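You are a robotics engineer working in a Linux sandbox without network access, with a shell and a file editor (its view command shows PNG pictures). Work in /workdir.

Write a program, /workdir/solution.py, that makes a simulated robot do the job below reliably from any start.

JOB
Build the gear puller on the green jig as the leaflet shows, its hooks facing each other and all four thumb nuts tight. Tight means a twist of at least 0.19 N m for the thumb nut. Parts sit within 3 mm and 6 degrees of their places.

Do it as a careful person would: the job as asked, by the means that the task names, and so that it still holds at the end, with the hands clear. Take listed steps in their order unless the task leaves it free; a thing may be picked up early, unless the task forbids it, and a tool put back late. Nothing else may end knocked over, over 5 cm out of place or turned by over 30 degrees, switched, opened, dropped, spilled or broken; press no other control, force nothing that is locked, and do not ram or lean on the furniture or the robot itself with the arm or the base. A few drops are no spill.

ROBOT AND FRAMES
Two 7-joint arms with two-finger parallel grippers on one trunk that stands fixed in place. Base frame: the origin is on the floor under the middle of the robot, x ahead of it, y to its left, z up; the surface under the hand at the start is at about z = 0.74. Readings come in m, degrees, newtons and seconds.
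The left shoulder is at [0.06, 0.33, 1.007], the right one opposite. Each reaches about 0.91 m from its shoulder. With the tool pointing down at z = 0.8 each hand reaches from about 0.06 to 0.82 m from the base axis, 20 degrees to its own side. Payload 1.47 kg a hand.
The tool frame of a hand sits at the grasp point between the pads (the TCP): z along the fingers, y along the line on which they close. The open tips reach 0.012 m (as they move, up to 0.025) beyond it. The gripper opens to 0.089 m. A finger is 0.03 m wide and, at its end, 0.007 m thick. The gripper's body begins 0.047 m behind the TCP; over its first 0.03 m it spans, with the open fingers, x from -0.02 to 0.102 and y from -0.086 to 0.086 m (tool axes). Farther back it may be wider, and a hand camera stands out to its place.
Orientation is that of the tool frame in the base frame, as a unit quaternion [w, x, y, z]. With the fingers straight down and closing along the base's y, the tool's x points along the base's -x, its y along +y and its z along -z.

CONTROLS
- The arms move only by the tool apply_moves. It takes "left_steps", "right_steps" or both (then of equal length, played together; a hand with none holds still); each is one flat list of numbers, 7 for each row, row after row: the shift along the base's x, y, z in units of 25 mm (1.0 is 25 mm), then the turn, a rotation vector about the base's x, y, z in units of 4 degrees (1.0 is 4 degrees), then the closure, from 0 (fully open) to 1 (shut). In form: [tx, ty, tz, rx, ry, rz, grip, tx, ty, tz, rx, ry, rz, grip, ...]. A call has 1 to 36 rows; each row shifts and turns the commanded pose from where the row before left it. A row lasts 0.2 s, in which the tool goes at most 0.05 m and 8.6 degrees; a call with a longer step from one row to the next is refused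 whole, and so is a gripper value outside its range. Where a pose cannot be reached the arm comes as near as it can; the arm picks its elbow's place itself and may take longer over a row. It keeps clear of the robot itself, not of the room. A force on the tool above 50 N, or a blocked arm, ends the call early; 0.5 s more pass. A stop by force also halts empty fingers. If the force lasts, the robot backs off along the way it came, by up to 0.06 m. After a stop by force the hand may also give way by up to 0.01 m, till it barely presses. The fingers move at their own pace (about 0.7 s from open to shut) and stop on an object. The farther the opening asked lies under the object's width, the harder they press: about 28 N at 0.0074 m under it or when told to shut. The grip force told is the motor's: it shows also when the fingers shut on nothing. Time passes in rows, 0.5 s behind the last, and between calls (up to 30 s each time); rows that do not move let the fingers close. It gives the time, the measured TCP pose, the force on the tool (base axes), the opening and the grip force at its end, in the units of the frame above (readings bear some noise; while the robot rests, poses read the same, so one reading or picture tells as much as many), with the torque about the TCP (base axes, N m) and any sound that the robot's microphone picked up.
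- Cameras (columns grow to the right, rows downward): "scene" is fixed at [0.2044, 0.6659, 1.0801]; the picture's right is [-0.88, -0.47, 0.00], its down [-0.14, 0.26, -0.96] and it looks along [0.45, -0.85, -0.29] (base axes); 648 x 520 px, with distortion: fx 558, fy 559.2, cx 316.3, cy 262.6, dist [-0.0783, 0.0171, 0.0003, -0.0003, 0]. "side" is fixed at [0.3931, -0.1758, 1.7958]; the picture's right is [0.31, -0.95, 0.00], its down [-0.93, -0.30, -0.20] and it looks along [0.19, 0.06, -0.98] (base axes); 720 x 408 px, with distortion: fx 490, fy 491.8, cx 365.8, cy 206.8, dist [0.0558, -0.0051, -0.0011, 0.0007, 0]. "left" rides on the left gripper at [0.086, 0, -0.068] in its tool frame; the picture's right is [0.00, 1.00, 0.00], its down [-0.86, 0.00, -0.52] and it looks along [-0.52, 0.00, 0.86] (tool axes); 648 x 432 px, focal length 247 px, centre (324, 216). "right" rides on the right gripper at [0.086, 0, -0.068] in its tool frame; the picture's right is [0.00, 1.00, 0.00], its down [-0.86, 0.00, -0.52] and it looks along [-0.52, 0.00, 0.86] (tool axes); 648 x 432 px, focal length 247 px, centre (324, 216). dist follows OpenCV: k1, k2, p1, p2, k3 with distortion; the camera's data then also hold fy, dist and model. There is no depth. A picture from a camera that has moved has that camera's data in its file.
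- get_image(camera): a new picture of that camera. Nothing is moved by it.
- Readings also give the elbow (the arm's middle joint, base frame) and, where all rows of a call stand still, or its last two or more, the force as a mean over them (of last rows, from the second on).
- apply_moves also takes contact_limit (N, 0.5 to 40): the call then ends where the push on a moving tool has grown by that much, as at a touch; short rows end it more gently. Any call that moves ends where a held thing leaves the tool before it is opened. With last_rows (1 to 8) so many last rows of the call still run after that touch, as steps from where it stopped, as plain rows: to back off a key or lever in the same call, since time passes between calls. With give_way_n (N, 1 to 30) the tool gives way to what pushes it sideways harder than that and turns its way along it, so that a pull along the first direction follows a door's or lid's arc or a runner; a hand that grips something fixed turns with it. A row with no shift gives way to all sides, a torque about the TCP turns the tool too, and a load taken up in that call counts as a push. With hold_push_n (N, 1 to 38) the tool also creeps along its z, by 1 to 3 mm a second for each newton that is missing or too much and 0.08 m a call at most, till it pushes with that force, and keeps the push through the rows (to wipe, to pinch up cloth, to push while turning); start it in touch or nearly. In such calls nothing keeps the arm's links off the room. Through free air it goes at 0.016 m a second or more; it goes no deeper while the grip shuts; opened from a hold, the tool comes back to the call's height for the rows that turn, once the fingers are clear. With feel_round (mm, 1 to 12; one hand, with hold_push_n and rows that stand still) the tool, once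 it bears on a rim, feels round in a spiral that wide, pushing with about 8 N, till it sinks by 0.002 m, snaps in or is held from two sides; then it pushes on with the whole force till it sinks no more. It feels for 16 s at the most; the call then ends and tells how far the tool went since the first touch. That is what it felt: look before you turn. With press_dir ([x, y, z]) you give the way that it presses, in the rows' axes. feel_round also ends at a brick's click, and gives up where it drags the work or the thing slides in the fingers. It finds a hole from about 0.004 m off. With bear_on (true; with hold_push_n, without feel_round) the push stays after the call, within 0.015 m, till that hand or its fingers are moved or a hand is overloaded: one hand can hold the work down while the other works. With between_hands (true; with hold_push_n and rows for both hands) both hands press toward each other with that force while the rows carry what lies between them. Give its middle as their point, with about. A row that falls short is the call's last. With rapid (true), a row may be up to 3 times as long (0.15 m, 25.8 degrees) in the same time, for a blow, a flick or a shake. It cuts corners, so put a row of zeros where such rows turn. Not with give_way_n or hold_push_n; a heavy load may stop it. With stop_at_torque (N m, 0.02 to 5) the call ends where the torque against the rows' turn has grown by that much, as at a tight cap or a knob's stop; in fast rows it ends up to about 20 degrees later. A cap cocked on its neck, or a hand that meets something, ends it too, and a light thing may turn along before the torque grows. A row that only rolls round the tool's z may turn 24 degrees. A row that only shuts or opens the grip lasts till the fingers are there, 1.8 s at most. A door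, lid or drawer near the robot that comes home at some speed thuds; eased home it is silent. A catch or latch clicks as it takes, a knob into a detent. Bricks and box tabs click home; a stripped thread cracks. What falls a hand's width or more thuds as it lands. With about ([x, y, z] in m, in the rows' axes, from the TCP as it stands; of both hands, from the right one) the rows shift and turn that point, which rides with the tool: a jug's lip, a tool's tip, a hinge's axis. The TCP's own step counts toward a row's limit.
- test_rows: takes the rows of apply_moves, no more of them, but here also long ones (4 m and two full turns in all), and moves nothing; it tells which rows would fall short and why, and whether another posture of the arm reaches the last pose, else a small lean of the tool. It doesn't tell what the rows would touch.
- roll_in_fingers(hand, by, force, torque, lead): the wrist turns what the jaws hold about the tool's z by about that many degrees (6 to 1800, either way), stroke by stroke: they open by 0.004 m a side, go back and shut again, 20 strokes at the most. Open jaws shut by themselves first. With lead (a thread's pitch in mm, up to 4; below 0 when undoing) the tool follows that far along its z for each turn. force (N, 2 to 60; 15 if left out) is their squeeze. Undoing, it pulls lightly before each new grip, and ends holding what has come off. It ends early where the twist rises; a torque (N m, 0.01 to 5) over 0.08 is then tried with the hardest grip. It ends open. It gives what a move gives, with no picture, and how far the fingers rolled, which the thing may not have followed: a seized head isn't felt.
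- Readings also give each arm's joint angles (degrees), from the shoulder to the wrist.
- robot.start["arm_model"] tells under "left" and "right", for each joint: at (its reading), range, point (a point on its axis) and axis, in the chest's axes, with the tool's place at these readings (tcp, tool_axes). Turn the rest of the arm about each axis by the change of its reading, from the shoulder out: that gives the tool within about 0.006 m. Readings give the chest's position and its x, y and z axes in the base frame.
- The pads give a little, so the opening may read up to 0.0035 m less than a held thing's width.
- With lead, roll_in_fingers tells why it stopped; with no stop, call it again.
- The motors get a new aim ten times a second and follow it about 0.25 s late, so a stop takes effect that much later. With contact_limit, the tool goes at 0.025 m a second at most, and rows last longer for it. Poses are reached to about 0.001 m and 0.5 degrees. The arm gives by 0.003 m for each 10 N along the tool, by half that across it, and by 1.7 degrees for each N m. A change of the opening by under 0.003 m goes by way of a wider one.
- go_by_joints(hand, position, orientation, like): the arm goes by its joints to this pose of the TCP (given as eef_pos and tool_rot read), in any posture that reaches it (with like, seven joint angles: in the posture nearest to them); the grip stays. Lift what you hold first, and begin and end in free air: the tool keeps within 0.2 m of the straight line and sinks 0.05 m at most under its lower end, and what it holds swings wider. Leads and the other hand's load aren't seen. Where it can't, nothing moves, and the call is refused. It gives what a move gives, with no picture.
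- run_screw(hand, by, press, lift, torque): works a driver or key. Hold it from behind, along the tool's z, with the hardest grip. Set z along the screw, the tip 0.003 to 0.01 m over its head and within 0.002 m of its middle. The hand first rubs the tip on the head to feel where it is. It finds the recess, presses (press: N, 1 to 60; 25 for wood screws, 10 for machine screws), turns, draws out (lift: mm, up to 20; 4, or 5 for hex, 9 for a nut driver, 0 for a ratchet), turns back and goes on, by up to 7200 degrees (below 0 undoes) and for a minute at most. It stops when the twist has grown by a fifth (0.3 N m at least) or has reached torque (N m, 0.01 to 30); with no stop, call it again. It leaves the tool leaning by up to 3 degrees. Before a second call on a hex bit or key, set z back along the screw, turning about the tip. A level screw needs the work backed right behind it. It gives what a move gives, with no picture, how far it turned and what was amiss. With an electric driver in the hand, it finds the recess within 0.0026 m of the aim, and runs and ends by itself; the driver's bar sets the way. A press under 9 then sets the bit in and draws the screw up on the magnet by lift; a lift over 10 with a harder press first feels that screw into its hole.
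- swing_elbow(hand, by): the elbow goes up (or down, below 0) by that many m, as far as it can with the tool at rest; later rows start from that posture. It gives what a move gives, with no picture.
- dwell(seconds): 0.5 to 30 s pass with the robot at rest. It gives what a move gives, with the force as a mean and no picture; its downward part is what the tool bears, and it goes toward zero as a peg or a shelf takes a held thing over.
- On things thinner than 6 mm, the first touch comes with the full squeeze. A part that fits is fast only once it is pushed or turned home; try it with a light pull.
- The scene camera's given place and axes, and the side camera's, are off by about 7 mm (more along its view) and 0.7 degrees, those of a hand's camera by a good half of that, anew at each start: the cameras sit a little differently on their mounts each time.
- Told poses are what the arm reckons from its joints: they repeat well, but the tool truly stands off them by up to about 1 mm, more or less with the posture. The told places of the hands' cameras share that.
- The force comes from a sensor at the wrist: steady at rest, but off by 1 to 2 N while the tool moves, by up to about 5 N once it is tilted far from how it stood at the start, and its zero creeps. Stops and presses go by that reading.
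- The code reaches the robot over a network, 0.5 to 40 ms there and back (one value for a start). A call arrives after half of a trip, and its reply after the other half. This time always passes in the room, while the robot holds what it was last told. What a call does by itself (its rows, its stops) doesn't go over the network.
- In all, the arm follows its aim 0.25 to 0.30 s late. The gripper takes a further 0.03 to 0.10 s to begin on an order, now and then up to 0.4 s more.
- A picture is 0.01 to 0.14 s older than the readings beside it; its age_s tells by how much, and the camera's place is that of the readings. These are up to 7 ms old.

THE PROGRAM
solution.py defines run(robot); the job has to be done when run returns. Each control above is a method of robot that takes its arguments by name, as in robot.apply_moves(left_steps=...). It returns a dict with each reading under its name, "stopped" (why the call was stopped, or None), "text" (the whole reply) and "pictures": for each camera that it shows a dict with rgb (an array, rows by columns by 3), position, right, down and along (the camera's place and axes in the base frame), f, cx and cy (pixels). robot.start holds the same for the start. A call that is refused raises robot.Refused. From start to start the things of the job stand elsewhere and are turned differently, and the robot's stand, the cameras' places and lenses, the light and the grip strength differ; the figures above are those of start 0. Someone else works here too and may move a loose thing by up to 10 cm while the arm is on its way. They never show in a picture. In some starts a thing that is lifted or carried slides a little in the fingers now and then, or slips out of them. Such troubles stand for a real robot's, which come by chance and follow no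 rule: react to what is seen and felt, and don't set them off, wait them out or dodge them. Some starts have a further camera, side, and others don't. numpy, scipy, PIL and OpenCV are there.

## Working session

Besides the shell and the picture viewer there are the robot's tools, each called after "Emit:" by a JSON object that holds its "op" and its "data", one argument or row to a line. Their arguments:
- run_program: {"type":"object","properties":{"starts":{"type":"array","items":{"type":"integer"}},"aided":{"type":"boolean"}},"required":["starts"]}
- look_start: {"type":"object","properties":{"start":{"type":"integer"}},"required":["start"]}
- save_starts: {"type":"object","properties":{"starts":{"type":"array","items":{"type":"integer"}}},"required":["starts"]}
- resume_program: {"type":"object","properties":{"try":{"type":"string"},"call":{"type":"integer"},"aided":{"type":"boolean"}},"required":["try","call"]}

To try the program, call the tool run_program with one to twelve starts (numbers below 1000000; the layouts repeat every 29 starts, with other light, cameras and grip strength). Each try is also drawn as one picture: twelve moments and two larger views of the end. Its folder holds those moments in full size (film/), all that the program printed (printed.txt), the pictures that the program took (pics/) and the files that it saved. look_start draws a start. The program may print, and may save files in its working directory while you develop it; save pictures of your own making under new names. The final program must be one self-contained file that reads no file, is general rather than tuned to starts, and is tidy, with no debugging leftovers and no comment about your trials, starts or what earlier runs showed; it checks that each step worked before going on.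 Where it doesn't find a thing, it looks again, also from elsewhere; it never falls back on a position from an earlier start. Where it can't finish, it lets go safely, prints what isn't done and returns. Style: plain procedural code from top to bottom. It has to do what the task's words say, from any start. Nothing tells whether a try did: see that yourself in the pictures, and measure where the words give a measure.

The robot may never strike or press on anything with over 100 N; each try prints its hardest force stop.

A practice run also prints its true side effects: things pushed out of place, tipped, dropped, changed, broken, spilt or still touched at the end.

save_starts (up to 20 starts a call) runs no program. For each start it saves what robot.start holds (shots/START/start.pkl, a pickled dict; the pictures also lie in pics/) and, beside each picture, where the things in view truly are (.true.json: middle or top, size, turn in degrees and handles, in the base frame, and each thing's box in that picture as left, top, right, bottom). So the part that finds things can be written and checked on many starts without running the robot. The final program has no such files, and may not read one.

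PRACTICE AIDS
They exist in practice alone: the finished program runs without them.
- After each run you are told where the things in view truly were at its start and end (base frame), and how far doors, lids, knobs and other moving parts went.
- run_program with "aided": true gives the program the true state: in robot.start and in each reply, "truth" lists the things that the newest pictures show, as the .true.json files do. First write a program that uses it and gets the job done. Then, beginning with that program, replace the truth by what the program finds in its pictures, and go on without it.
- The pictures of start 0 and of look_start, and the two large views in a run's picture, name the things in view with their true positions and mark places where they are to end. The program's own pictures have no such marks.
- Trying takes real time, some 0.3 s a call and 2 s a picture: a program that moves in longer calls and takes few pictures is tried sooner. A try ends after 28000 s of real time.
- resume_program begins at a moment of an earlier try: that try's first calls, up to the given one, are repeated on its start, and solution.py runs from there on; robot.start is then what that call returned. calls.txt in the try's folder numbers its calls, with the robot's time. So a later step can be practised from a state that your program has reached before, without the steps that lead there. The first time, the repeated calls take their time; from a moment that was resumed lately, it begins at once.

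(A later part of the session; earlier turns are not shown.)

View /tmp/end31.png

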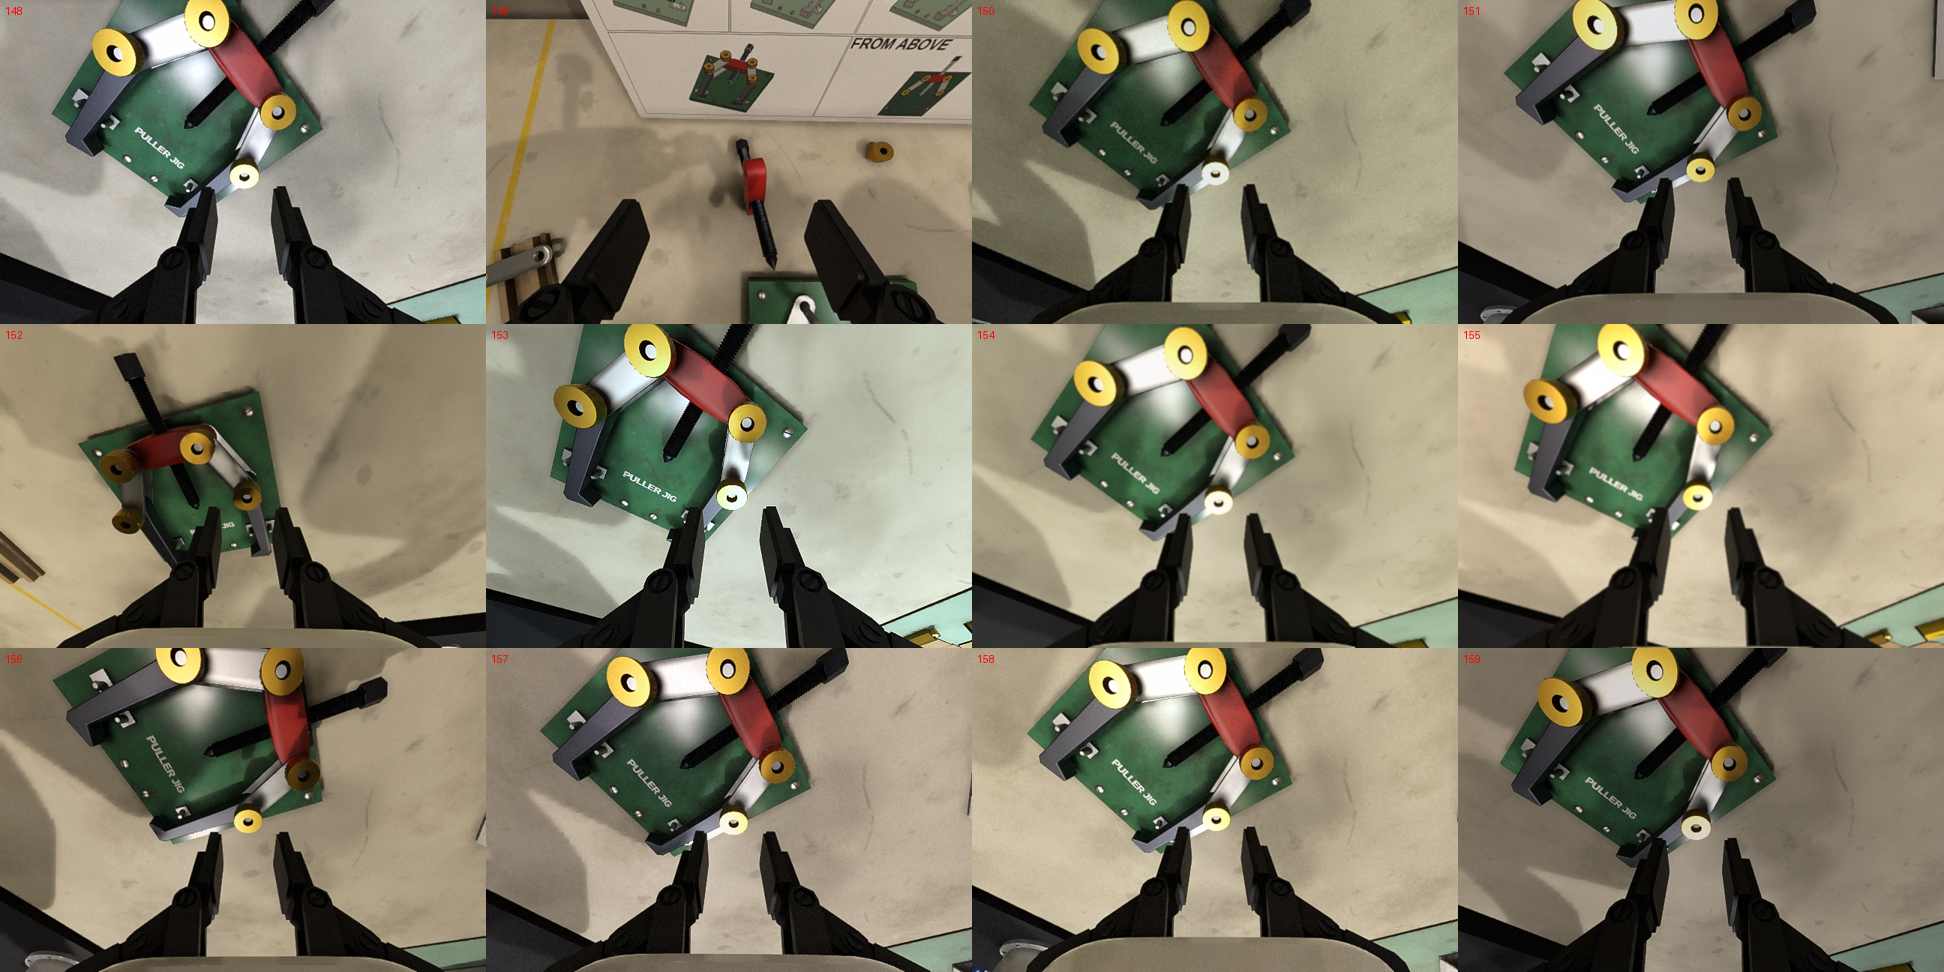

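```bash
cd /workdir && sed -n 195,225p <(cat src/*.py) && cat src/d_find.py | sed -n 1,260p
```

```text
    "yoke": make_shape([prism(YOKE_OUTLINE, 0.4, 15.5),
                        np.vstack([across_x(0.5, -68, 8), across_x(5.2, -58, 8), across_x(5.2, 52.2, 8)]),
                        np.vstack([across_x(7.5, 52.2, 8, 6), across_x(7.5, 65.7, 8, 6)])],
                       [(arc(5.1, 0, y, 16), 16, 1) for y in (32, -32)]),
    "leg": leg_shape(),
    "jig": jig_shape(),
    "rest": make_shape([prism(oblong(-100, 100, -25, 25), 0, 5)]
                       + [prism(oblong(-100, 100, y, y + 8), 5, 14.4) for y in (-20, 12)]),
}

# The ways in which a part may lie, as its pose over the floor. A kind's last word names the part.
FALLEN = {"lying bolt": pose((-0.020, 0, 0.0069), (0, 94.5, 0)) @ flat(0, 0, 0, 30),
          "lying nut": pose((-0.0095, 0, 0.0116), (0, 90, 0)),
          "upturned nut": pose((0, 0, NUT_HEIGHT * MM), (0, 180, 0)),
          "edgewise strap": pose((0, 0.002, 0.010), (90, 0, 0)),
          "head-down yoke": pose((0, 0, 0.0383), (0, 27, 0)) @ pose((0, 0.008, 0), (90, 0, 0)),
          "tip-down yoke": pose((0, 0, 0.0369), (0, -32, 0)) @ pose((0, 0.008, 0), (90, 0, 0)),
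          "hook-up leg": pose((0, 0, 0.0093), (0, -2.4, 0)) @ pose((0, 0.008, 0), (90, 0, 0)),
          "hook-down leg": pose((0, 0, 0.0093), (0, 6.2, 0)) @ pose((0, -0.008, 0), (-90, 0, 0))}
LIES = {"yoke": pose(), "left leg": pose((0, 0, LEG_THICK * MM), (180, 0, 0)), "right leg": pose(),
        "nut": pose(), "strap": pose(), "bolt": pose(), **FALLEN}
MIRRORED = {"left leg": "right leg", "right leg": "left leg"}
SHAPES.update({kind: placed_shape(SHAPES[kind.split()[-1]], frame) for kind, frame in LIES.items()})

MOUNT = pose((0.0862, 0, -0.0676))
MOUNT[:3, :3] = np.transpose([[0, 1, 0], [-0.85587, 0, -0.5172], [-0.5172, 0, 0.85587]])
WIDE_OPEN = 0.0889


def tip_reach(opening):
    """How far the fingertips reach beyond the TCP at this opening."""


# ---------------------------------------------------------------- finding things in the hands' pictures

FINGER_LINES = [((15.48, 46.2, 9.95), (15.48, 50.3, 9.95), 6), ((15.48, 51.7, 8.45), (15.48, 51.7, -6), 16),
                ((7.48, 58.68, -9), (7.48, 58.68, -27), 20), ((12, 44.72, 10.89), (-11, 44.72, 10.89), 20),
                ((-14.86, 44.72, 6), (-14.86, 44.72, -22), 30), ((6.48, 66, -34.2), (6.48, 78, -46.19), 30)]
LEAFLET_SIDES = [((-3, 210, 0), (70, 210, 186), 60)]
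CELL = 1.5 * MM


def loop(outline):
    return np.vstack([outline, outline[:1]])


def leg_looks(hook):
    outline = np.vstack([arc(9.3, count=13, start=-90, span=180), [[-85, 5.3], [-92.2, 19.3], [-94.6, 19.0], [-96.6, -1.8],
                                                                   [-91.6, -5.4], [-85, -5.3]]])
    return {"origin": 0.044, "yaws": range(0, 360, 4), "skin": at_height(oblong(-70, -20, -2, 2), 16),
            "outlines": [(15.5, loop(shape * [1, hook] + [44, 0])) for shape in (outline, arc(4.8))]}


def upended_looks(sense):
    """A yoke that stands on one eye and on the end of its spindle that lies in this sense along x."""
    sides = [(68, 5, 24, 7.5), (40, -15, 5, 7.5), (68, -58, -40, 5), (52, -38, -20, 5), (12, 35, 55, 5)]
    return {"yaws": range(0, 360, 4), "skin": at_height(oblong(10 * sense, 18 * sense, -3, 3), 72), "handicap": 0.04,
            "outlines": [(z, np.array([[start * sense, y], [end * sense, y]])) for z, start, end, half in sides for y in (half, -half)]}


def spindle_outline(steps):
    """The outline of a round thing on its side, from (x, radius) along it."""
    return loop(np.vstack([steps, np.array(steps[::-1]) * [1, -1]]))


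def brightness(picture):
    return np.log(picture["smooth"] + 25)


def balanced(picture, colours):
    """Red, green and blue, with the table's colour counting as white."""
    return np.moveaxis((colours + 6) / (np.median(picture["smooth"][:200:8, ::8], axis=(0, 1)) + 6), -1, 0)


def brassiness(picture):
    red, green, blue = balanced(picture, picture["smooth"])
    return np.dstack([np.log(np.clip(np.minimum(red, green) / blue, 1.15, 1.9))] * 3) * 2


# How each kind of thing looks from above: its outlines at their heights, its possible turns, points that bear its colour.
LOOKS = {
    "bolt": {"yaws": [0], "also": (0, 20, 40), "close": (0, 20, -20), "skin": at_height(arc(1.5, count=6), 38),
             "outlines": [(4, loop(arc(7))), (39, loop(arc(3.4)))]},
    "lying bolt": {"yaws": range(0, 360, 8), "skin": at_height(oblong(-10, 12, -2, 2), 8),
                   "outlines": [(5, spindle_outline([(-20, 7), (-14.7, 7), (-14.6, 4), (19, 4)])),
                                (10, spindle_outline([(-20, 3.6), (-14.7, 3.6), (-14.6, 1.8), (3, 1.8)]))]},
    "nut": {"yaws": [0], "skin": at_height(arc(8, count=12), 15),
            "outlines": [(15, loop(arc(radius))) for radius in (11.5, 4.2, 4.2)]},
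    "upturned nut": {"yaws": [0], "skin": at_height(arc(6.5, count=12), 15), "favour": 0.14,
                     "outlines": [(11, loop(arc(11.5))), (15, loop(arc(4.2))), (15, loop(arc(4.2)))]},
    "lying nut": {"yaws": range(0, 360, 10), "skin": at_height(oblong(-3, 3, -4, 4), 22), "shade": brassiness, "handicap": -0.06,
                  "outlines": [(12, spindle_outline([(-9.5, 8), (-5.7, 8), (-5.6, 11.5), (5.5, 11.5)]))]},
    "strap": {"yaws": range(0, 180, 5), "skin": at_height(oblong(-15, 15, -4, 4), 4),
              "outlines": [(3, loop(outline)) for outline in (STRAP_OUTLINE, arc(4.7, 27.5), arc(4.7, -27.5))]},
    "edgewise strap": {"yaws": range(0, 180, 4), "also": (0, 180), "skin": at_height(oblong(-15, 15, -0.5, 0.5), 17),
                       "outlines": [(z, loop(oblong(-30, 30, -1.7, 1.7))) for z in (1, 19.5)], "handicap": 0.06, "if aslant": 0.1},
    "yoke": {"yaws": range(0, 180, 4), "also": (0, 180), "skin": at_height(oblong(-6, 6, -18, 18), 16),
             "outlines": [(15.5, loop(outline)) for outline in (YOKE_OUTLINE, arc(4.8, 0, 32), arc(4.8, 0, -32))]
             + [(8, np.array([[x * 15, y], [x * 55, y]])) for x in (1, -1) for y in (5.2, -5.2)]},
    "head-down yoke": upended_looks(1),
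    "tip-down yoke": upended_looks(-1),
    "left leg": leg_looks(-1),
    "right leg": leg_looks(1),
    "hook-up leg": {"origin": 0.044, "yaws": range(0, 180, 4), "also": (0, 180), "skin": at_height(oblong(-70, -20, -2, 2), 14),
                    "outlines": [(13, loop(oblong(-52, 53, -7.5, 7.5)))]},
    "hook-down leg": {"origin": 0.044, "yaws": range(0, 180, 4), "also": (0, 180), "skin": at_height(oblong(-70, -20, -2, 2), 21),
                      "outlines": [(20, loop(oblong(-52, 53, -7.5, 7.5)))], "handicap": 0.07},
    "jig": {"yaws": range(-42, 43, 3), "skin": at_height(arc(78, count=12), 0), "outlines": [(0, loop(oblong(-86, 86, -84, 84)))]},
}


def family(kind):
    return kind.split()[-1]


def camera_mount(pictures):
    """Where the camera sits on its hand, from the open fingers in its pictures."""
    stack, edges = np.array([picture["smooth"] for picture in pictures]), wire_shape(FINGER_LINES)
    stages = (stack.max(axis=0), (30, 24, 16, 10, 6, 4)), (stack.mean(axis=0), (3, 2, 1.5))

    def fit_from(mount):
        for blend, spans in stages:
            term = ({**pictures[0], "smooth": blend}, edges, lambda v: inverse(mount @ pose(v[:3], v[3:])), [])
            values, found = fit([term], [6 * MM] * 3 + [0.5] * 3, spans)
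            mount = mount @ pose(values[:3], values[3:])
        return mount, found[0]

    return best_of(fit_from(MOUNT @ pose(shift)) for shift in product((0, 6 * MM, -6 * MM), repeat=3))[0]


def set_mount(picture, mount):
    """Gives a picture its camera's pose, and marks what the fingers cover."""
    pieces = finger_pieces(picture["opening"])
    clear = np.ones(picture["rgb"].shape[:2], np.float32)
    for piece in pieces:
        corners = np.clip(to_pixels(picture, apply(inverse(mount), piece * MM)), -9999, 9999)
        cv2.fillConvexPoly(clear, cv2.convexHull(corners.astype(np.int32)), 0)
    picture.update(mount=mount, view=inverse(picture["tool"] @ mount), fingers=(solid_shape(pieces), inverse(mount)),
                   clear=cv2.erode(clear, np.ones((7, 7)), borderValue=0))


def grid(window):
    """The x and y of the cells in a window (x0, x1, y0, y1), rows along x."""
    return np.meshgrid(np.arange(window[0], window[1], CELL), np.arange(window[2], window[3], CELL), indexing="ij")


def from_above(picture, image, window, z):
    """An image in the picture's pixels, laid out on the window's cells at height z."""
    lens = np.array([[picture["f"], 0, picture["centre"][0]], [0, picture["f"], picture["centre"][1]], [0, 0, 1]])
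    warp = lens @ picture["view"][:3] @ [[0, CELL, window[0]], [CELL, 0, window[2]], [0, 0, z], [0, 0, 1]]
    return cv2.warpPerspective(image, warp, grid(window)[0].shape[::-1], flags=cv2.INTER_LINEAR | cv2.WARP_INVERSE_MAP)


def slants(picture, window, z):
    """For each cell, how far it lies aside of the camera for each metre below it, as x + iy."""
    (x, y), eye = grid(window), inverse(picture["view"])[:3, 3]
    return ((x - eye[0] + 1j * (y - eye[1])) / (eye[2] - z) + 1e-9).astype(np.complex64)


def in_sight(picture, points):
    """Which points the leaflet doesn't hide from the camera."""
    to_sheet = np.array([[1, 0], [0, 1], [-1 / LEAFLET_SLOPE, 0]])
    eye, points = (apply(inverse(picture["leaflet"]), at) @ to_sheet for at in (inverse(picture["view"])[:3, 3], points))
    behind = np.maximum(points[..., 0], 0)
    across = eye[1] + (points[..., 1] - eye[1]) * eye[0] / (eye[0] - behind)
    return (behind == 0) | (np.abs(across) > LEAFLET_WIDTH / 2)


def view_trust(picture, window, z):
    slant, along, (x, y) = slants(picture, window, z), picture["view"][2, :3], grid(window)
    shown = (slant.real * along[0] + slant.imag * along[1] > along[2]) & in_sight(picture, np.dstack([x, y, np.full_like(x, z)]))
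    return from_above(picture, picture["clear"], window, z) * shown / (1 + np.abs(slant) ** 4)


def edges_of(image, rows_first, contrast):
    """Edges as complex numbers: the size is the strength, the angle twice the direction."""
    down, right = cv2.Scharr(image, -1, 0, 1) / 16, cv2.Scharr(image, -1, 1, 0) / 16
    edge = ((down + 1j * right if rows_first else right + 1j * down) ** 2).mean(axis=2)
    return -edge / (np.abs(edge) + contrast ** 2)


def edge_field(pictures, window, z, shade=brightness):
    """The edges that lie at height z, as all the pictures show them together."""
    total, weight = 0, 0.1
    for picture in pictures:
        trust = view_trust(picture, window, z)
        total += trust * edges_of(from_above(picture, shade(picture), window, z), True, 0.15)
        weight += trust
    return total / weight


def shank_field(pictures, window, floor):
    """How well the two sides of an upright bolt show over each cell."""
    total, weight = 0, 0.1
    for picture in pictures:
        plumb, (v, u) = to_pixels(picture, -picture["view"][:3, 2]), np.indices(picture["clear"].shape)
        ray = np.exp(-2j * np.arctan2(v - plumb[1], u - plumb[0]))
        upright = (edges_of(brightness(picture), False, 0.1) * ray).real.astype(np.float32)
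        sides = sum(from_above(picture, upright, window, floor + z * MM) for z in range(8, 37, 4)) / 8
        slant, (rows, columns) = slants(picture, window, floor), np.indices(sides.shape, np.float32)
        aside = 1j * slant / np.abs(slant) * np.float32(MM / CELL)
        left, right = (cv2.remap(sides, columns + off * aside.imag, rows + off * aside.real, cv2.INTER_LINEAR) for off in (4, -4))
        trust = view_trust(picture, window, floor + 20 * MM) / (1 + (0.2 / np.maximum(np.abs(slant), 0.01)) ** 2)
        total += trust * (np.minimum(left, right) / 2 + (left + right) / 4)
        weight += trust
    return total / weight


def match_outlines(fields, outlines, yaws):
    """Slides outlines, given as (height, points in mm), over the edge fields. Gives the best score and yaw per cell."""
    rows, columns = fields[outlines[0][0]].shape
    size = [fft.next_fast_len(cells + 150) for cells in (rows, columns)]
    spectra = {z: fft.fft2(field, size) for z, field in fields.items()}
    best, best_yaw = np.full((rows, columns), -1.0), np.zeros((rows, columns))
    for yaw in yaws:
        patterns, count = {z: np.zeros(size, np.complex64) for z in fields}, 0
        for z, outline in outlines:
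            corners = (outline @ [1, 1j]) * np.exp(1j * np.radians(yaw)) * MM / CELL
            way = np.r_[0, np.abs(np.diff(corners)).cumsum()]
            points = np.interp(np.linspace(0, way[-1], int(3 * way[-1]) + 2), way, corners)
            middles, steps = (points[1:] + points[:-1]) / 2, np.diff(points)
            cells = middles.real.round().astype(int), middles.imag.round().astype(int)
            np.add.at(patterns[z], cells, (steps / abs(steps)) ** 2)
            count += len(steps)
        total = sum(spectra[z] * fft.fft2(patterns[z]).conj() for z in fields)
        score = fft.ifft2(total).real[:rows, :columns] / count
        best, best_yaw = np.maximum(best, score), np.where(score > best, yaw, best_yaw)
    return best, best_yaw


def peaks(score, window, count):
    """The best matches, each as its cell and its x and y."""
    score, out = score.copy(), []
    for _ in range(count):
        row, column = np.unravel_index(score.argmax(), score.shape)
        out.append(((row, column), window[0] + row * CELL, window[2] + column * CELL))
        cv2.circle(score, (int(column), int(row)), int(15 * MM / CELL), -1, -1)
    return out


def best_views(pictures, point, count=4):
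    """The pictures that show this point, the nearest first."""
    views = []
    for picture in pictures:
        seen = apply(picture["view"], point)
        u, v = to_pixels(picture, seen).astype(int)
        rows, columns = picture["clear"].shape
        if 0 <= v < rows and 0 <= u < columns and picture["clear"][v, u] and in_sight(picture, point):
            views.append((length(seen), len(views), picture))
    return [picture for _, _, picture in sorted(views)[:count]]


def middle_of(kind, place):
    corners = SHAPES[kind]["corners"]
    return apply(place, (corners.max(axis=0) + corners.min(axis=0)) / 2)


def fit_thing(pictures, kind, place, spans=(4, 2, 1.5), others=(), free=False):
    """Lays a thing on its edges by sliding and turning it on its floor or, if free, in every way.

    Gives its pose and the share of its edges that was found.
    """
    middle = middle_of(kind, place)

    def moved(values):
        x, y, yaw, z, roll, pitch = np.pad(values, (0, 6 - len(values)))
        return pose(middle + (x, y, z), (roll, pitch, yaw)) @ pose(-middle) @ place

    terms = [(picture, SHAPES[kind], lambda v, view=picture["view"]: view @ moved(v),
              [picture["fingers"]] + [(shape, picture["view"] @ frame) for shape, frame in others])
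             for picture in pictures]
    values, found = fit(terms, [4 * MM, 4 * MM, 15 if kind == "bolt" else 5] + [8 * MM, 10, 10] * free, spans)
    return moved(values), found.mean() if len(found) else 0.0


def other_way(kind, place):
    """The kind and the pose of a yoke with its spindle the other way round, or of a leg with its hook on the other side."""
    return (kind, place @ flat(0, 0, 0, 180)) if kind == "yoke" else (MIRRORED[kind], place)


def looks_reversed(picture, kind, place):
    """Whether the ends of a yoke's spindle, or a leg's hook, fit better the other way."""
    def found(kind, place):
        shape = SHAPES[kind]
        ends = {**shape, "weight": shape["weight"] * (np.abs(shape["points"][:, 0]) > (0.045 if kind == "yoke" else 0.08))}
        term = (picture, ends, lambda v: picture["view"] @ place @ flat(*v), [picture["fingers"]])
        return fit([term], (0.3 * MM, 0.3 * MM, 0.1 * MM, 0.2), (2, 1.5))[1][0]

    return kind in ("yoke", *MIRRORED) and found(*other_way(kind, place)) > found(kind, place) + 0.03
```

```bash
cd /workdir && cat src/g_stock.py
```

```text
# ---------------------------------------------------------------- taking stock

NEEDED = {"yoke": 1, "leg": 2, "nut": 4, "strap": 4, "bolt": 4}
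LEAST_SCORE = {"yoke": 0.45, "leg": 0.45, "nut": 0.48, "strap": 0.42, "bolt": 0.4}
FIRST_SPOTS = np.array([(0.42, 0.33), (0.58, 0.33), (0.74, 0.33), (0.74, 0.11), (0.58, 0.11), (0.42, 0.11)])
OTHER_SPOTS = np.array([(0.35, 0.22), (0.5, 0.4), (0.66, 0.4), (0.84, 0.38), (0.84, 0.2), (0.66, 0.22), (0.5, 0.22),
                        (0.35, 0.04), (0.5, 0.04), (0.66, 0.04), (0.8, 0.04)])
NEAR_SPOTS = [[(-0.07, 0), (0.03, 0.06), (0.03, -0.06)], [(-0.12, 0.07), (-0.12, -0.07), (-0.02, 0), (0.1, 0)]]


def look_over(job, hand, spots, height):
    """Pictures of each of the spots from above, with the fingers wide open."""
    pictures = []
    for x, y in spots:
        eye = np.clip(x, 0.42, 0.74)
        tool = pointing(0, 28 + np.degrees(np.arctan2(x - eye, height - TABLE)))
        set_opening(job, hand, WIDE_OPEN)
        travel(job, hand, drawn_in(job, hand, shifted(tool, (eye, y, height) - apply(tool, MOUNT[:3, 3])), 0))
        pictures.append(take_picture(job, hand))
    return pictures


def look_near(job, place, spots):
    return look_over(job, "left" if place[1] > 0 else "right", place + np.array(spots), 0.97)


def look_all_over(job, spots, height):
    return [picture for hand in HANDS for picture in look_over(job, hand, spots * [1, SIDE[hand]], height)]


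def survey(job):
    """Looks over the whole table with both hands, and learns how their cameras sit."""
    pictures = []
    for hand in HANDS:
        straighten_arm(job, hand, parking(hand))
    for hand in HANDS:
        own = look_over(job, hand, FIRST_SPOTS * [1, SIDE[hand]], 1.02)
        job["mount"][hand] = camera_mount(own)
        log(job, "mount", hand, (inverse(MOUNT) @ job["mount"][hand])[:3, 3] / MM)  #DBG
        for picture in own:
            set_mount(picture, job["mount"][hand])
        pictures += own
    return pictures


def place_of(thing):
    return middle_of(thing["kind"], thing["pose"])


def points_of(thing):
    return apply(thing["pose"], SHAPES[thing["kind"]]["points"][::3])


def depths(points, things):
    """How deep each point lies in the table or in one of the things; below 0, how far outside it is."""
    solids = [solid @ inverse(thing["pose"]) for thing in things for solid in SHAPES[thing["kind"]]["solids"]]
    return np.max([TABLE - points[:, 2]] + [-(points @ solid[:, :3].T + solid[:, 3]).max(axis=1) for solid in solids], axis=0)


def coincides(thing, others):
    """Whether much of a thing's upper half lies in or on the others."""
    points = points_of(thing)
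    return (depths(points[points[:, 2] >= np.median(points[:, 2])], others) > -1.5 * MM).mean() > 0.3


def is_double(thing, other):
    """Whether a thing is only a like one that is known, taken to be at another height."""
    gaps = cdist(points_of(thing)[:, :2], points_of(other)[:, :2]).min(axis=1)
    return (family(thing["kind"]) == family(other["kind"]) and (gaps < 3.5 * MM).mean() > 0.75
            and abs(place_of(thing) - place_of(other))[2] < 0.016)


def lacking(job, kind):
    return NEEDED[family(kind)] - sum(family(part["kind"]) == family(kind) for part in job["seated"] + job["loose"])


def is_plausible(job, thing):
    """Whether something that looks like a part rests on what is there, and is neither a known thing nor inside one."""
    depth = depths(points_of(thing), everything(job))
    rests = depth.max() > -5 * MM or (thing["pose"][2, 3] == RAIL_TOP and not job["fixtures"])
    pierced = family(thing["kind"]) == "bolt" and depths(points_of(job["jig"]), [thing]).max() > 2.2 * MM
    known = coincides(thing, everything(job)) or any(is_double(thing, other) for other in everything(job))
    return rests and (depth > 3 * MM).mean() < 0.15 and not pierced and not known


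def add_parts(job, things, margin):
    """Adds the best of these things to the loose parts, as far as such parts are lacking and they score well by this margin."""
    def merit(thing):
        doubts = sum(other["kind"] == thing["kind"] and coincides(thing, [other]) for other in job["mistakes"])
        return thing["score"] - 0.08 * doubts - LEAST_SCORE[family(thing["kind"])]

    for thing in sorted(things, key=merit, reverse=True):
        if lacking(job, thing["kind"]) and merit(thing) > margin and is_plausible(job, thing):
            job["loose"].append(thing)
            log(job, "found", thing["kind"], thing["score"], show(thing["pose"]))  #DBG
        elif thing["score"] > 0.42 and job["reading"]["clock"] > 80 and not coincides(thing, job["seated"] + job["loose"]):  #DBG
            log(job, "   not", thing["kind"], thing["score"], show(thing["pose"]), is_plausible(job, thing))  #DBG


def work_place(job, near=None):
    """The window of the table round the jig where its parts may be, or the part of that near a place."""
    x, y, _ = job["jig"]["pose"][:3, 3]
    low, high = np.array([0.23, y - 0.475]), np.array([x + 0.38, y + 0.47])
    if near is not None:
        low, high = np.maximum(low, np.minimum(near, high) - 0.17), np.minimum(high, np.maximum(near, low) + 0.17)
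    return low[0], high[0], low[1], high[1]


def forget(job, part):
    job["loose"] = [other for other in job["loose"] if other is not part]


def forget_moved(job, pictures, middle):
    """Forgets the loose parts round a place that the pictures don't show where they were."""
    for part in [part for part in job["loose"] if length(place_of(part)[:2] - middle) < 0.12]:
        views = best_views(pictures, place_of(part))
        if views and all(fit_thing([view], part["kind"], part["pose"])[1] < 0.36 for view in views):
            log(job, "GONE", part["kind"], show(part["pose"]))  #DBG
            forget(job, part)


def look_for(job, near=None):
    """Searches for the lacking parts, however they lie: near a place first, then all over the table.

    Something that looks only a little like a part is taken for it when nothing better has turned up.
    """
    rounds, things = [(None, FIRST_SPOTS, 1.02, 0.03), (None, OTHER_SPOTS, 0.97, -0.03)], []
    if near is not None:
        rounds[:0] = [(near, spots, None, margin) for spots, margin in zip(NEAR_SPOTS, (0.1, 0.05))]
    for middle, spots, height, margin in rounds:
        if not any(lacking(job, name) for name in NEEDED):
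            return
        log(job, "LOOK", "ALL OVER" if middle is None else "NEAR", [name for name in NEEDED if lacking(job, name)], middle)  #DBG
        if middle is None:
            pictures = look_all_over(job, spots, height)
        else:
            pictures = look_near(job, middle, spots)
            forget_moved(job, pictures, middle)
        for kind in [kind for kind in LIES if lacking(job, kind)]:
            things += search(pictures, work_place(job, middle), kind, 12, earlier=job["earlier"] if kind in FALLEN else [])
        add_parts(job, things, margin)


def note_rest(job):
    """Takes note of the straps' rest, from the straps that lie on it."""
    straps = np.array([part["pose"][:3, 3] for part in job["loose"] if part["kind"] == "strap" and part["pose"][2, 3] == RAIL_TOP])
    if len(straps) > 1:
        along = np.linalg.svd(straps - straps.mean(axis=0))[2][0]
        job["fixtures"] = [{"kind": "rest", "pose": flat(*straps.mean(axis=0)[:2], TABLE, azimuth(along))}]


def find_jig(pictures):
    jigs = [jig for jig in search(pictures, (0.3, 0.9, -0.45, 0.45), "jig", 2, JIG_TOP) if jig["score"] > 0.45]
    return max(jigs, key=lambda jig: jig["score"], default=None)


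def take_stock(job):
    """Finds the jig, the leaflet, the parts and the straps' rest. Gives whether the jig is there."""
    pictures = survey(job)
    job["jig"] = find_jig(pictures)
    if not job["jig"]:
        pictures += look_all_over(job, OTHER_SPOTS, 1.02)
        job["jig"] = find_jig(pictures)
    if not job["jig"]:
        return False
    job["leaflet"] = leaflet_foot(pictures, job["jig"]["pose"])
    log(job, "jig", job["jig"]["score"], show(job["jig"]["pose"]), "leaflet", show(job["leaflet"]))  #DBG
    for picture in pictures:
        picture["leaflet"] = job["leaflet"]
    for name, count in NEEDED.items():
        kinds = [kind for kind in LIES if family(kind) == name and kind not in FALLEN]
        floor = RAIL_TOP if name == "strap" else TABLE
        add_parts(job, [thing for kind in kinds for thing in search(pictures, work_place(job), kind, 3 * count + 2, floor)], 0.05)
        note_rest(job)
    job["earlier"] = pictures
    look_for(job)
    note_rest(job)
    return True
```

```bash
cd /workdir && cat src/h_handle.py && cat mkresume.py
```

```text
# ---------------------------------------------------------------- picking up, turning over and putting down

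def neighbours(job, thing):
    return [(SHAPES[other["kind"]], other["pose"]) for other in everything(job)
            if other is not thing and length(place_of(other) - place_of(thing)) < 0.15]


def check_place(job, picture, part):
    """Fits a loose part anew. Gives whether it lies as was thought; if it isn't there at all, it is searched for.

    A flat strap or yoke is never taken to stand on edge here, since from its end that looks like any straight edge.
    """
    old, others = dict(part), neighbours(job, part)
    kinds = [kind for kind in LIES if family(kind) == family(old["kind"]) and (old["kind"] in FALLEN or kind not in TOPPLED)]
    fits = [(*fit_thing([picture], kind, old["pose"] @ flat(0, 0, 0, more), (7, 4, 2, 1.5), others), kind)
            for kind in kinds for more in LOOKS[kind].get("close", [0])]
    bonus = {kind: looks.get("favour", 0) - looks.get("handicap", 0) + 0.05 * (kind == old["kind"])
             for kind, looks in LOOKS.items()}
    place, found, kind = max(fits, key=lambda item: item[1] + bonus[item[2]])
    log(job, "check", kind, found, [round(float(item[1]), 2) for item in fits], show(place), "was", old["kind"], show(old["pose"]), view=(kind, place))  #DBG
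    if found < (0.27 if family(kind) == "bolt" else 0.34):
        place, found = fit_thing([picture], kind, place, (7, 4, 2, 1.5), others, free=True)
        log(job, "   free", found, show(place))  #DBG
        if found < 0.45:
            forget(job, part)
            job["mistakes"].append(part)
            look_for(job, place_of(part)[:2])
            return False
    if looks_reversed(picture, kind, place):
        log(job, "REVERSED")  #DBG
        part["kind"], part["pose"] = other_way(kind, place)
        return False
    part.update(kind=kind, pose=place)
    return kind == old["kind"] and length(place_of(part) - place_of(old)) < 4 * MM


def is_held(job, hold):
    return job["grip"][hold["hand"]] == 1 and opening_of(job, hold["hand"]) > max(hold["width"] - 5 * MM, MM)


def has_slid(picture, hold):
    """Looks whether the held part has slid or turned between the pads, and if so takes note of its new pose."""
    pads, kind = pose((0, 0, tip_reach(hold["width"]) - 0.006)), hold["part"]["kind"]

    def fit_from(start, spread, spans):
        def moved(values):
            return pads @ pose(start[:3] + values[:3], start[3:] + values[3:]) @ inverse(pads) @ hold["held"]

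        term = (picture, SHAPES[kind], lambda v: inverse(picture["mount"]) @ moved(v), [picture["fingers"]])
        values, found = fit([term], spread, spans)
        return moved(values), found[0]

    _, before = fit_from(np.zeros(6), (0.3 * MM, 0.2 * MM, 0.3 * MM, 0.4, 0.4, 0.4), (2, 1.5))
    held, found = max((fit_from(np.array([0, 0, drop * MM, 0, pitch, 0]), (3 * MM, 0.4 * MM, 3 * MM, 2, 6, 2), (7, 4, 2, 1.5))
                       for drop, pitch in product((0, 6), (0, 12, -12))), key=lambda item: item[1])
    shown = visible_edges(picture, SHAPES[kind], inverse(picture["mount"]) @ held, [picture["fingers"]])
    new, old = (to_pixels(picture, apply(inverse(picture["mount"]) @ frame, SHAPES[kind]["points"][shown]))
                for frame in (held, hold["held"]))
    shift = np.percentile(np.linalg.norm(new - old, axis=1), 75) if len(shown) else 0
    slid = shift > 4 and found > max(0.33, before * (2 if kind in ("bolt", "nut") else 1.35))
    job = picture["job"]  #DBG
    log(job, "SLID" if slid else "held", kind, before, found, shift, show(held), "was", show(hold["held"]), "op", opening_of(job, hold["hand"]) / MM, view=(kind, picture["tool"] @ held))  #DBG
    if slid:
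        hold["held"] = held
    return slid


def let_go(job, hand, opening, rise=0.04):
    work_fingers(job, hand, opening)
    lift(job, hand, rise)


def grip_at(job, hand, tool, grasp):
    """Lowers the open fingers to a grasp, feeling for the floor if they have to come near it, and shuts them.

    From a wide opening they shut fully only once they have met the part, so that a miss sweeps nothing along.
    """
    feel_floor, width = 0 < grasp["low"] < MM, grasp["width"]
    if lower(job, hand, raised(tool, 0.004 * feel_floor), 0.005, 5) > 2 * MM:
        return False
    if feel_floor:
        floor = lower(job, hand, raised(tool, -0.005), 0.0007, 2) - 0.005
        log(job, "touch", floor / MM)  #DBG
        send(job, hand, [raised(tool, np.clip(floor, -0.002, 0.002) + 0.0008)])
    for opening in [width - 0.008, 0] if width > 0.03 else [0]:
        work_fingers(job, hand, opening)
        if not -2.5 * MM < opening_of(job, hand) - width < (2.5 if grasp["use"] == "seat" else 5) * MM:
            return False
    return True


def way_out(job, part, tool, width):
    """The sideways steps that take a gripped part out from under whatever lies over it."""
    def is_free(shift, rises):
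        return depths(np.vstack([points + shift + UP * rise * MM for rise in rises]), everything(job)).max() < 1.5 * MM

    maps, points, ways = relief(job), points_of(part), at_height(arc(0.003), 0)
    for count in range(10):
        ways = [way for way in ways if is_free(way * count, [1])
                and crowding(maps, shifted(tool, way * count + UP * MM), gripper_points(width, width)) < np.inf]
        for way in ways:
            if is_free(way * count, range(4, 30, 4)):
                return [way * (step + 1) + UP * MM for step in range(count)]
    return []


def pick(job, plan):
    """Takes a part as planned and lifts it. Gives the hold, or None if the fingers didn't get it."""
    part, hand, grasp = plan["part"], plan["hand"], plan["grasp"]
    planned, hover = part["pose"] @ grasp["tool"], max(0.04, TABLE + 0.056 - part["pose"][2, 3] - max(grasp["low"], 0))
    log(job, "PICK", part["kind"], hand, plan["direct"], plan["cost"], show(planned), plan["opening"], grasp["low"])  #DBG
    set_opening(job, hand, max(plan["opening"], 0.06))
    if not travel(job, hand, raised(planned, hover)):
        part.setdefault("failed", []).append(planned)
        return None
    if not check_place(job, take_picture(job, hand), part):
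        return None
    tool = part["pose"] @ grasp["tool"]
    if part["kind"] == "bolt":
        tool = swung(tool, part["pose"][:3, 3], turn_between(tool, planned)[2])
    work_fingers(job, hand, plan["opening"])
    if not grip_at(job, hand, tool, grasp):
        log(job, "MISSED", opening_of(job, hand))  #DBG
        let_go(job, hand, plan["opening"], hover)
        part.setdefault("failed", []).append(planned)
        return None
    forget(job, part)
    x, _, z = (inverse(tool_of(job, hand)) @ tool)[:3, 3]
    sag = 2 * length((apply(tool, (0, 0, tip_reach(grasp["width"]) - 0.008)) - place_of(part))[:2])
    log(job, "   out", len(way_out(job, part, tool, grasp["width"])))  #DBG
    send(job, hand, [shifted(job["aim"][hand], shift) for shift in way_out(job, part, tool, grasp["width"])], contact_limit=6)
    lift(job, hand, hover)
    return {"part": dict(part), "hand": hand, "width": grasp["width"], "sag": sag,
            "held": pose((x, 0, z)) @ inverse(tool) @ part["pose"]}


def carry(job, hold, target):
    """Takes a held part over everything on the table until the tool is at the target. Gives whether it got there."""
    hand, corners = hold["hand"], SHAPES[hold["part"]["kind"]]["corners"]
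    hanging = max(tool[2, 3] - apply(tool @ hold["held"], corners)[:, 2].min() for tool in (job["aim"][hand], target))
    way = crossing(job, hand, target, TABLE + 0.06 + hanging + hold["sag"])
    return is_held(job, hold) and move(job, hand, *way, target) and is_held(job, hold)


def put_down(job, hold, step):
    """Leaves a held part on the table where it is easy to take again. Gives whether it got there."""
    hand, part = hold["hand"], hold["part"]
    place, opening = plan_put_down(job, hold, step)
    tool = tool_to_leave(hold, place)
    log(job, "PUT DOWN", part["kind"], show(place), show(tool))  #DBG
    if not carry(job, hold, risen(hand, tool, 0.03 + hold["sag"])):
        return False
    if lower(job, hand, raised(tool, 0.006), 0.004, 6) < 2 * MM and is_held(job, hold):
        lower(job, hand, raised(tool, -0.005), 0.001, 3)
    log(job, "touch", (tool_of(job, hand) - tool)[2, 3] / MM)  #DBG
    let_go(job, hand, opening)
    job["loose"].append({"kind": part["kind"], "pose": place, "moves": part.get("moves", 0) + 1})
    return True


def drag_out(job, part):
    """Drags a part that the fingers can't get round into the open, and looks where it went. Gives whether this could be tried."""
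    if part["kind"] not in HOLES or part["pose"][2, 3] not in (TABLE, JIG_TOP):
        return False
    cost, hand, tool, way = plan_drag({**job, "loose": [other for other in job["loose"] if other is not part]}, part)
    log(job, "DRAG", part["kind"], show(part["pose"]), cost, hand, show(tool), way / MM)  #DBG
    if cost == np.inf:
        return False
    set_opening(job, hand, 0)
    if travel(job, hand, raised(tool, 0.04)) and lower(job, hand, raised(tool, 0.005), 0.004, 5) < 2 * MM:
        lower(job, hand, raised(tool, -0.003), 0.0007, 2)
        log(job, "touch", (tool_of(job, hand) - tool)[:3, 3] / MM)  #DBG
        poses = [shifted(job["aim"][hand], way * share) for share in np.r_[0, 0, np.linspace(0, 1, 19)]]
        send(job, hand, poses, hold_push_n=3, press_dir=[0, 0, -1])
        job["aim"][hand] = tool_of(job, hand)
        log(job, "dragged", (tool_of(job, hand) - tool)[:3, 3] / MM, job["reading"]["stopped"])  #DBG
    let_go(job, hand, 0.004)
    forget(job, part)
    look_for(job, (place_of(part) + way / 2)[:2])
    return True


def hand_over(job, hold, held, wanted):
    """Turns a part over by passing it to the other hand. If that hand misses it, the hold stays as it was."""
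    taker, tools = OTHER_HAND[hold["hand"]], meeting(hold["hand"], held, wanted)
    if not tools or not carry(job, hold, tools[0]):
        return
    back, width = pose((0, 0, -0.06)), TAKING_OVER[family(wanted)][0]["width"]
    set_opening(job, taker, width + 0.018)
    if move(job, taker, tools[1] @ back) and not glide(job, taker, tools[1], step=0.01):
        work_fingers(job, taker, 0)
        log(job, "TAKEN", opening_of(job, taker))  #DBG
        if abs(opening_of(job, taker) - width) < 4 * MM:
            hold.update(hand=taker, width=width, held=inverse(tools[1]) @ tools[0] @ held)
            hold["part"]["kind"] = wanted
    free = OTHER_HAND[hold["hand"]]
    work_fingers(job, free, width + 0.018)
    glide(job, free, job["aim"][free] @ back, step=0.015)
    park(job, free)


def turn_over(job, hold, wanted, grasp):
    """Gets a held part the right way up: by the way it is put down if that will do, or else with both hands."""
    kind = hold["part"]["kind"]
    held = hold["held"] @ flat(0, 0, 0, grasp["side"] * (kind == "upturned nut")) @ LIES[kind] @ inverse(LIES[wanted])
    if kind in TOPPLED:
        hold["held"], hold["part"]["kind"] = hold["held"] @ TOPPLED[kind], wanted
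    elif kind.startswith("lying"):
        hold["held"], hold["part"]["kind"] = held, wanted
    else:
        hand_over(job, hold, held, wanted)
# mkresume.py RUN time nsteps : solution.py + practice prologue that restores the job's state from the log
exec(open('replay.py').read())
import subprocess, base64
r,t,n=sys.argv[1],float(sys.argv[2]),int(sys.argv[3]); L=open('runs/%s/log.txt'%r).read().split('\n')
i=next(i for i,l in enumerate(L) if re.match(r' *[\d.]+ #',l) and float(l.split()[0])>t)
get,_=load_run(r); job=state_at(L,i,get); job.pop('reading'); job['mount']={get(k)['hand']:get(k)['mount'] for k in (0,11)}
E=[]
for k in range(12):
    p=get(k); E.append({**{a:p[a] for a in ('tool','opening','f','centre','leaflet','mount')},'jpg':cv2.imencode('.jpg',p['rgb'],[1,92])[1].tobytes()})
job['steps']=job['steps'][:len(job['seated'])+n]
subprocess.run(['python3','build.py'])
open('solution.py','a').write('''
import base64
def take_stock(job):
    state,E=pickle.loads(base64.b64decode(%r))
    job.update(state)
    for p in E:
        p['rgb']=cv2.imdecode(np.frombuffer(p['jpg'],np.uint8),1); p['smooth']=cv2.GaussianBlur(p['rgb'].astype(np.float32),(0,0),.6); set_mount(p,p['mount'])
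    job['earlier']=E
    look_for(job,np.array(%s))
    return True
'''%(base64.b64encode(pickle.dumps((job,E))),sys.argv[4]))
```

```bash
cd /workdir && sed -n 260,400p src/d_find.py; grep -n "def take_picture" -A22 src/e_arm.py; cat src/i_seat.py | sed -n '/^def fetch/,$p' | head -260
```

```text
def best_of(fits):
    return max(fits, key=lambda item: item[1])


def fit_fallen(pictures, kind, start):
    """Fits a thing that may have fallen anywhere: flat on one of the floors, or else at any height and slant."""
    centre, fits = middle_of(kind, pose()), []
    for slant in ((0, 0, 0), (0, 22, 0), (0, -22, 0), (28, 0, 0), (-28, 0, 0)):
        fits.append(fit_thing(pictures, kind, start @ pose(centre, slant) @ pose(-centre), (7, 4, 2, 1.5), free=True))
        if fits[-1][1] > 0.5:
            break
    place, found = best_of(fits)
    x, y, z = apply(place, centre)
    offs = [abs(z - centre[2] - floor) for floor in FLOORS]
    fits = [fit_thing(pictures, kind, flat(x, y, floor, azimuth(place[:, 0])) @ pose(centre * (-1, -1, 0)))
            for floor, off in zip(FLOORS, offs) if off < 0.012]
    return best_of(fits + [(place, found - 0.06)] * bool(place[2, 2] < 0.994 or min(offs) > 0.0035))


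def colour_fits(picture, kind, place):
    """Whether a thing is brass, red, green or steel, as its kind should be."""
    pixels = to_pixels(picture, apply(picture["view"] @ place, LOOKS[kind]["skin"] * MM)).astype(np.float32)[None]
    colours = cv2.remap(picture["smooth"], pixels, None, cv2.INTER_LINEAR, borderMode=cv2.BORDER_REPLICATE)[0]
    red, green, blue = balanced(picture, np.median(colours, axis=0))
    steel = blue > 0.85 * red
    return {"nut": not steel and green > 0.55 * red, "yoke": green < 0.6 * red, "jig": green > red,
            "leg": steel and green < 0.8}.get(family(kind), steel and green > 0.3)


def match_kind(pictures, window, kind, floor, earlier):
    """How well a kind of thing fits on a floor at each cell, and at what yaw. Edges in the earlier pictures don't count."""
    looks, fields = LOOKS[kind], {}
    for z in {z for z, _ in looks["outlines"]}:
        now, before = (edge_field(views, window, floor + z * MM, looks.get("shade", brightness)) for views in (pictures, earlier))
        fields[z] = now - before
    score, yaw = match_outlines(fields, looks["outlines"], looks["yaws"])
    if kind == "bolt":
        score = np.sqrt(np.maximum(score, 0) * np.maximum(shank_field(pictures, window, floor), 0)) * 1.7
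    return score, yaw


def search(pictures, window, kind, count, floor=None, earlier=()):
    """Looks for a kind of thing on a floor or, with none given, at any height. Gives what may be one, with a score."""
    looks, heights = LOOKS[kind], [floor] if floor else TABLE + np.array([0, 13, 28, 42]) * MM
    scores, yaws = np.stack([match_kind(pictures, window, kind, height, earlier) for height in heights], axis=-1)
    out = []
    for cell, x, y in peaks(scores.max(axis=2), window, 5 * count):
        match, yaw, z = max(zip(scores[cell], yaws[cell], heights))
        views = best_views(pictures, (x, y, z + 0.01))
        starts = [flat(x, y, z, yaw + more) @ flat(looks.get("origin", 0), 0, 0) for more in looks.get("also", [0])]
        if len(out) < count and match > 0.15 and any(colour_fits(view, kind, starts[0]) for view in views):
            place, _ = best_of((fit_thing if floor else fit_fallen)(views, kind, start) for start in starts)
            found = np.mean([fit_thing([view], kind, place, (3, 1.5))[1] for view in views])
            doubt = looks.get("handicap", 0) + looks.get("if aslant", 0) * (place[2, 3] not in FLOORS) + 0.07 * (len(views) == 1)
            out.append({"kind": kind, "pose": place, "score": np.cbrt(match * found ** 2) - doubt})
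    return out


def leaflet_foot(pictures, jig):
    """The pose of the leaflet's foot: the long straight edge on the table behind the jig, between the leaflet's sides."""
    window = (jig[0, 3] + 0.14, jig[0, 3] + 0.36, jig[1, 3] - 0.42, jig[1, 3] + 0.42)
    line = np.array([[0, -LEAFLET_WIDTH / 2], [0, LEAFLET_WIDTH / 2]]) / MM
    score, yaws = match_outlines({0: edge_field(pictures, window, TABLE)}, [(0, line)], np.arange(-12, 12.1, 0.5))
    cell, x, y = peaks(score, window, 1)[0]
    sides, fits = wire_shape(LEAFLET_SIDES), []
    for aside in np.arange(-0.042, 0.043, 0.006):
        foot = flat(x, y, TABLE, yaws[cell]) @ flat(0, aside, 0)
        terms = [(picture, sides, lambda v, at=picture["view"] @ foot: at @ flat(*v, 0), [picture["fingers"]])
                 for picture in pictures]
        values, found = fit(terms, (MM, 4 * MM))
        fits.append((foot @ flat(0, values[1], 0), found.sum()))
    return best_of(fits)[0]
197:def take_picture(job, hand):
198-    shot = job["robot"].get_image(camera=hand)
199-    job["truth"] = shot.get("truth")  #DBG
200-    shot = shot["pictures"][hand]
201-    picture = {"rgb": shot["rgb"], "smooth": cv2.GaussianBlur(shot["rgb"].astype(np.float32), (0, 0), 0.6),
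202-               "f": shot["f"], "centre": np.array([shot["cx"], shot["cy"]]) - 0.5,
203-               "tool": tool_of(job, hand), "opening": opening_of(job, hand), "leaflet": job["leaflet"]}
204-    set_mount(picture, job["mount"][hand])
205-    log_picture(job, hand, picture); picture["job"] = job  #DBG
206-    return picture
```

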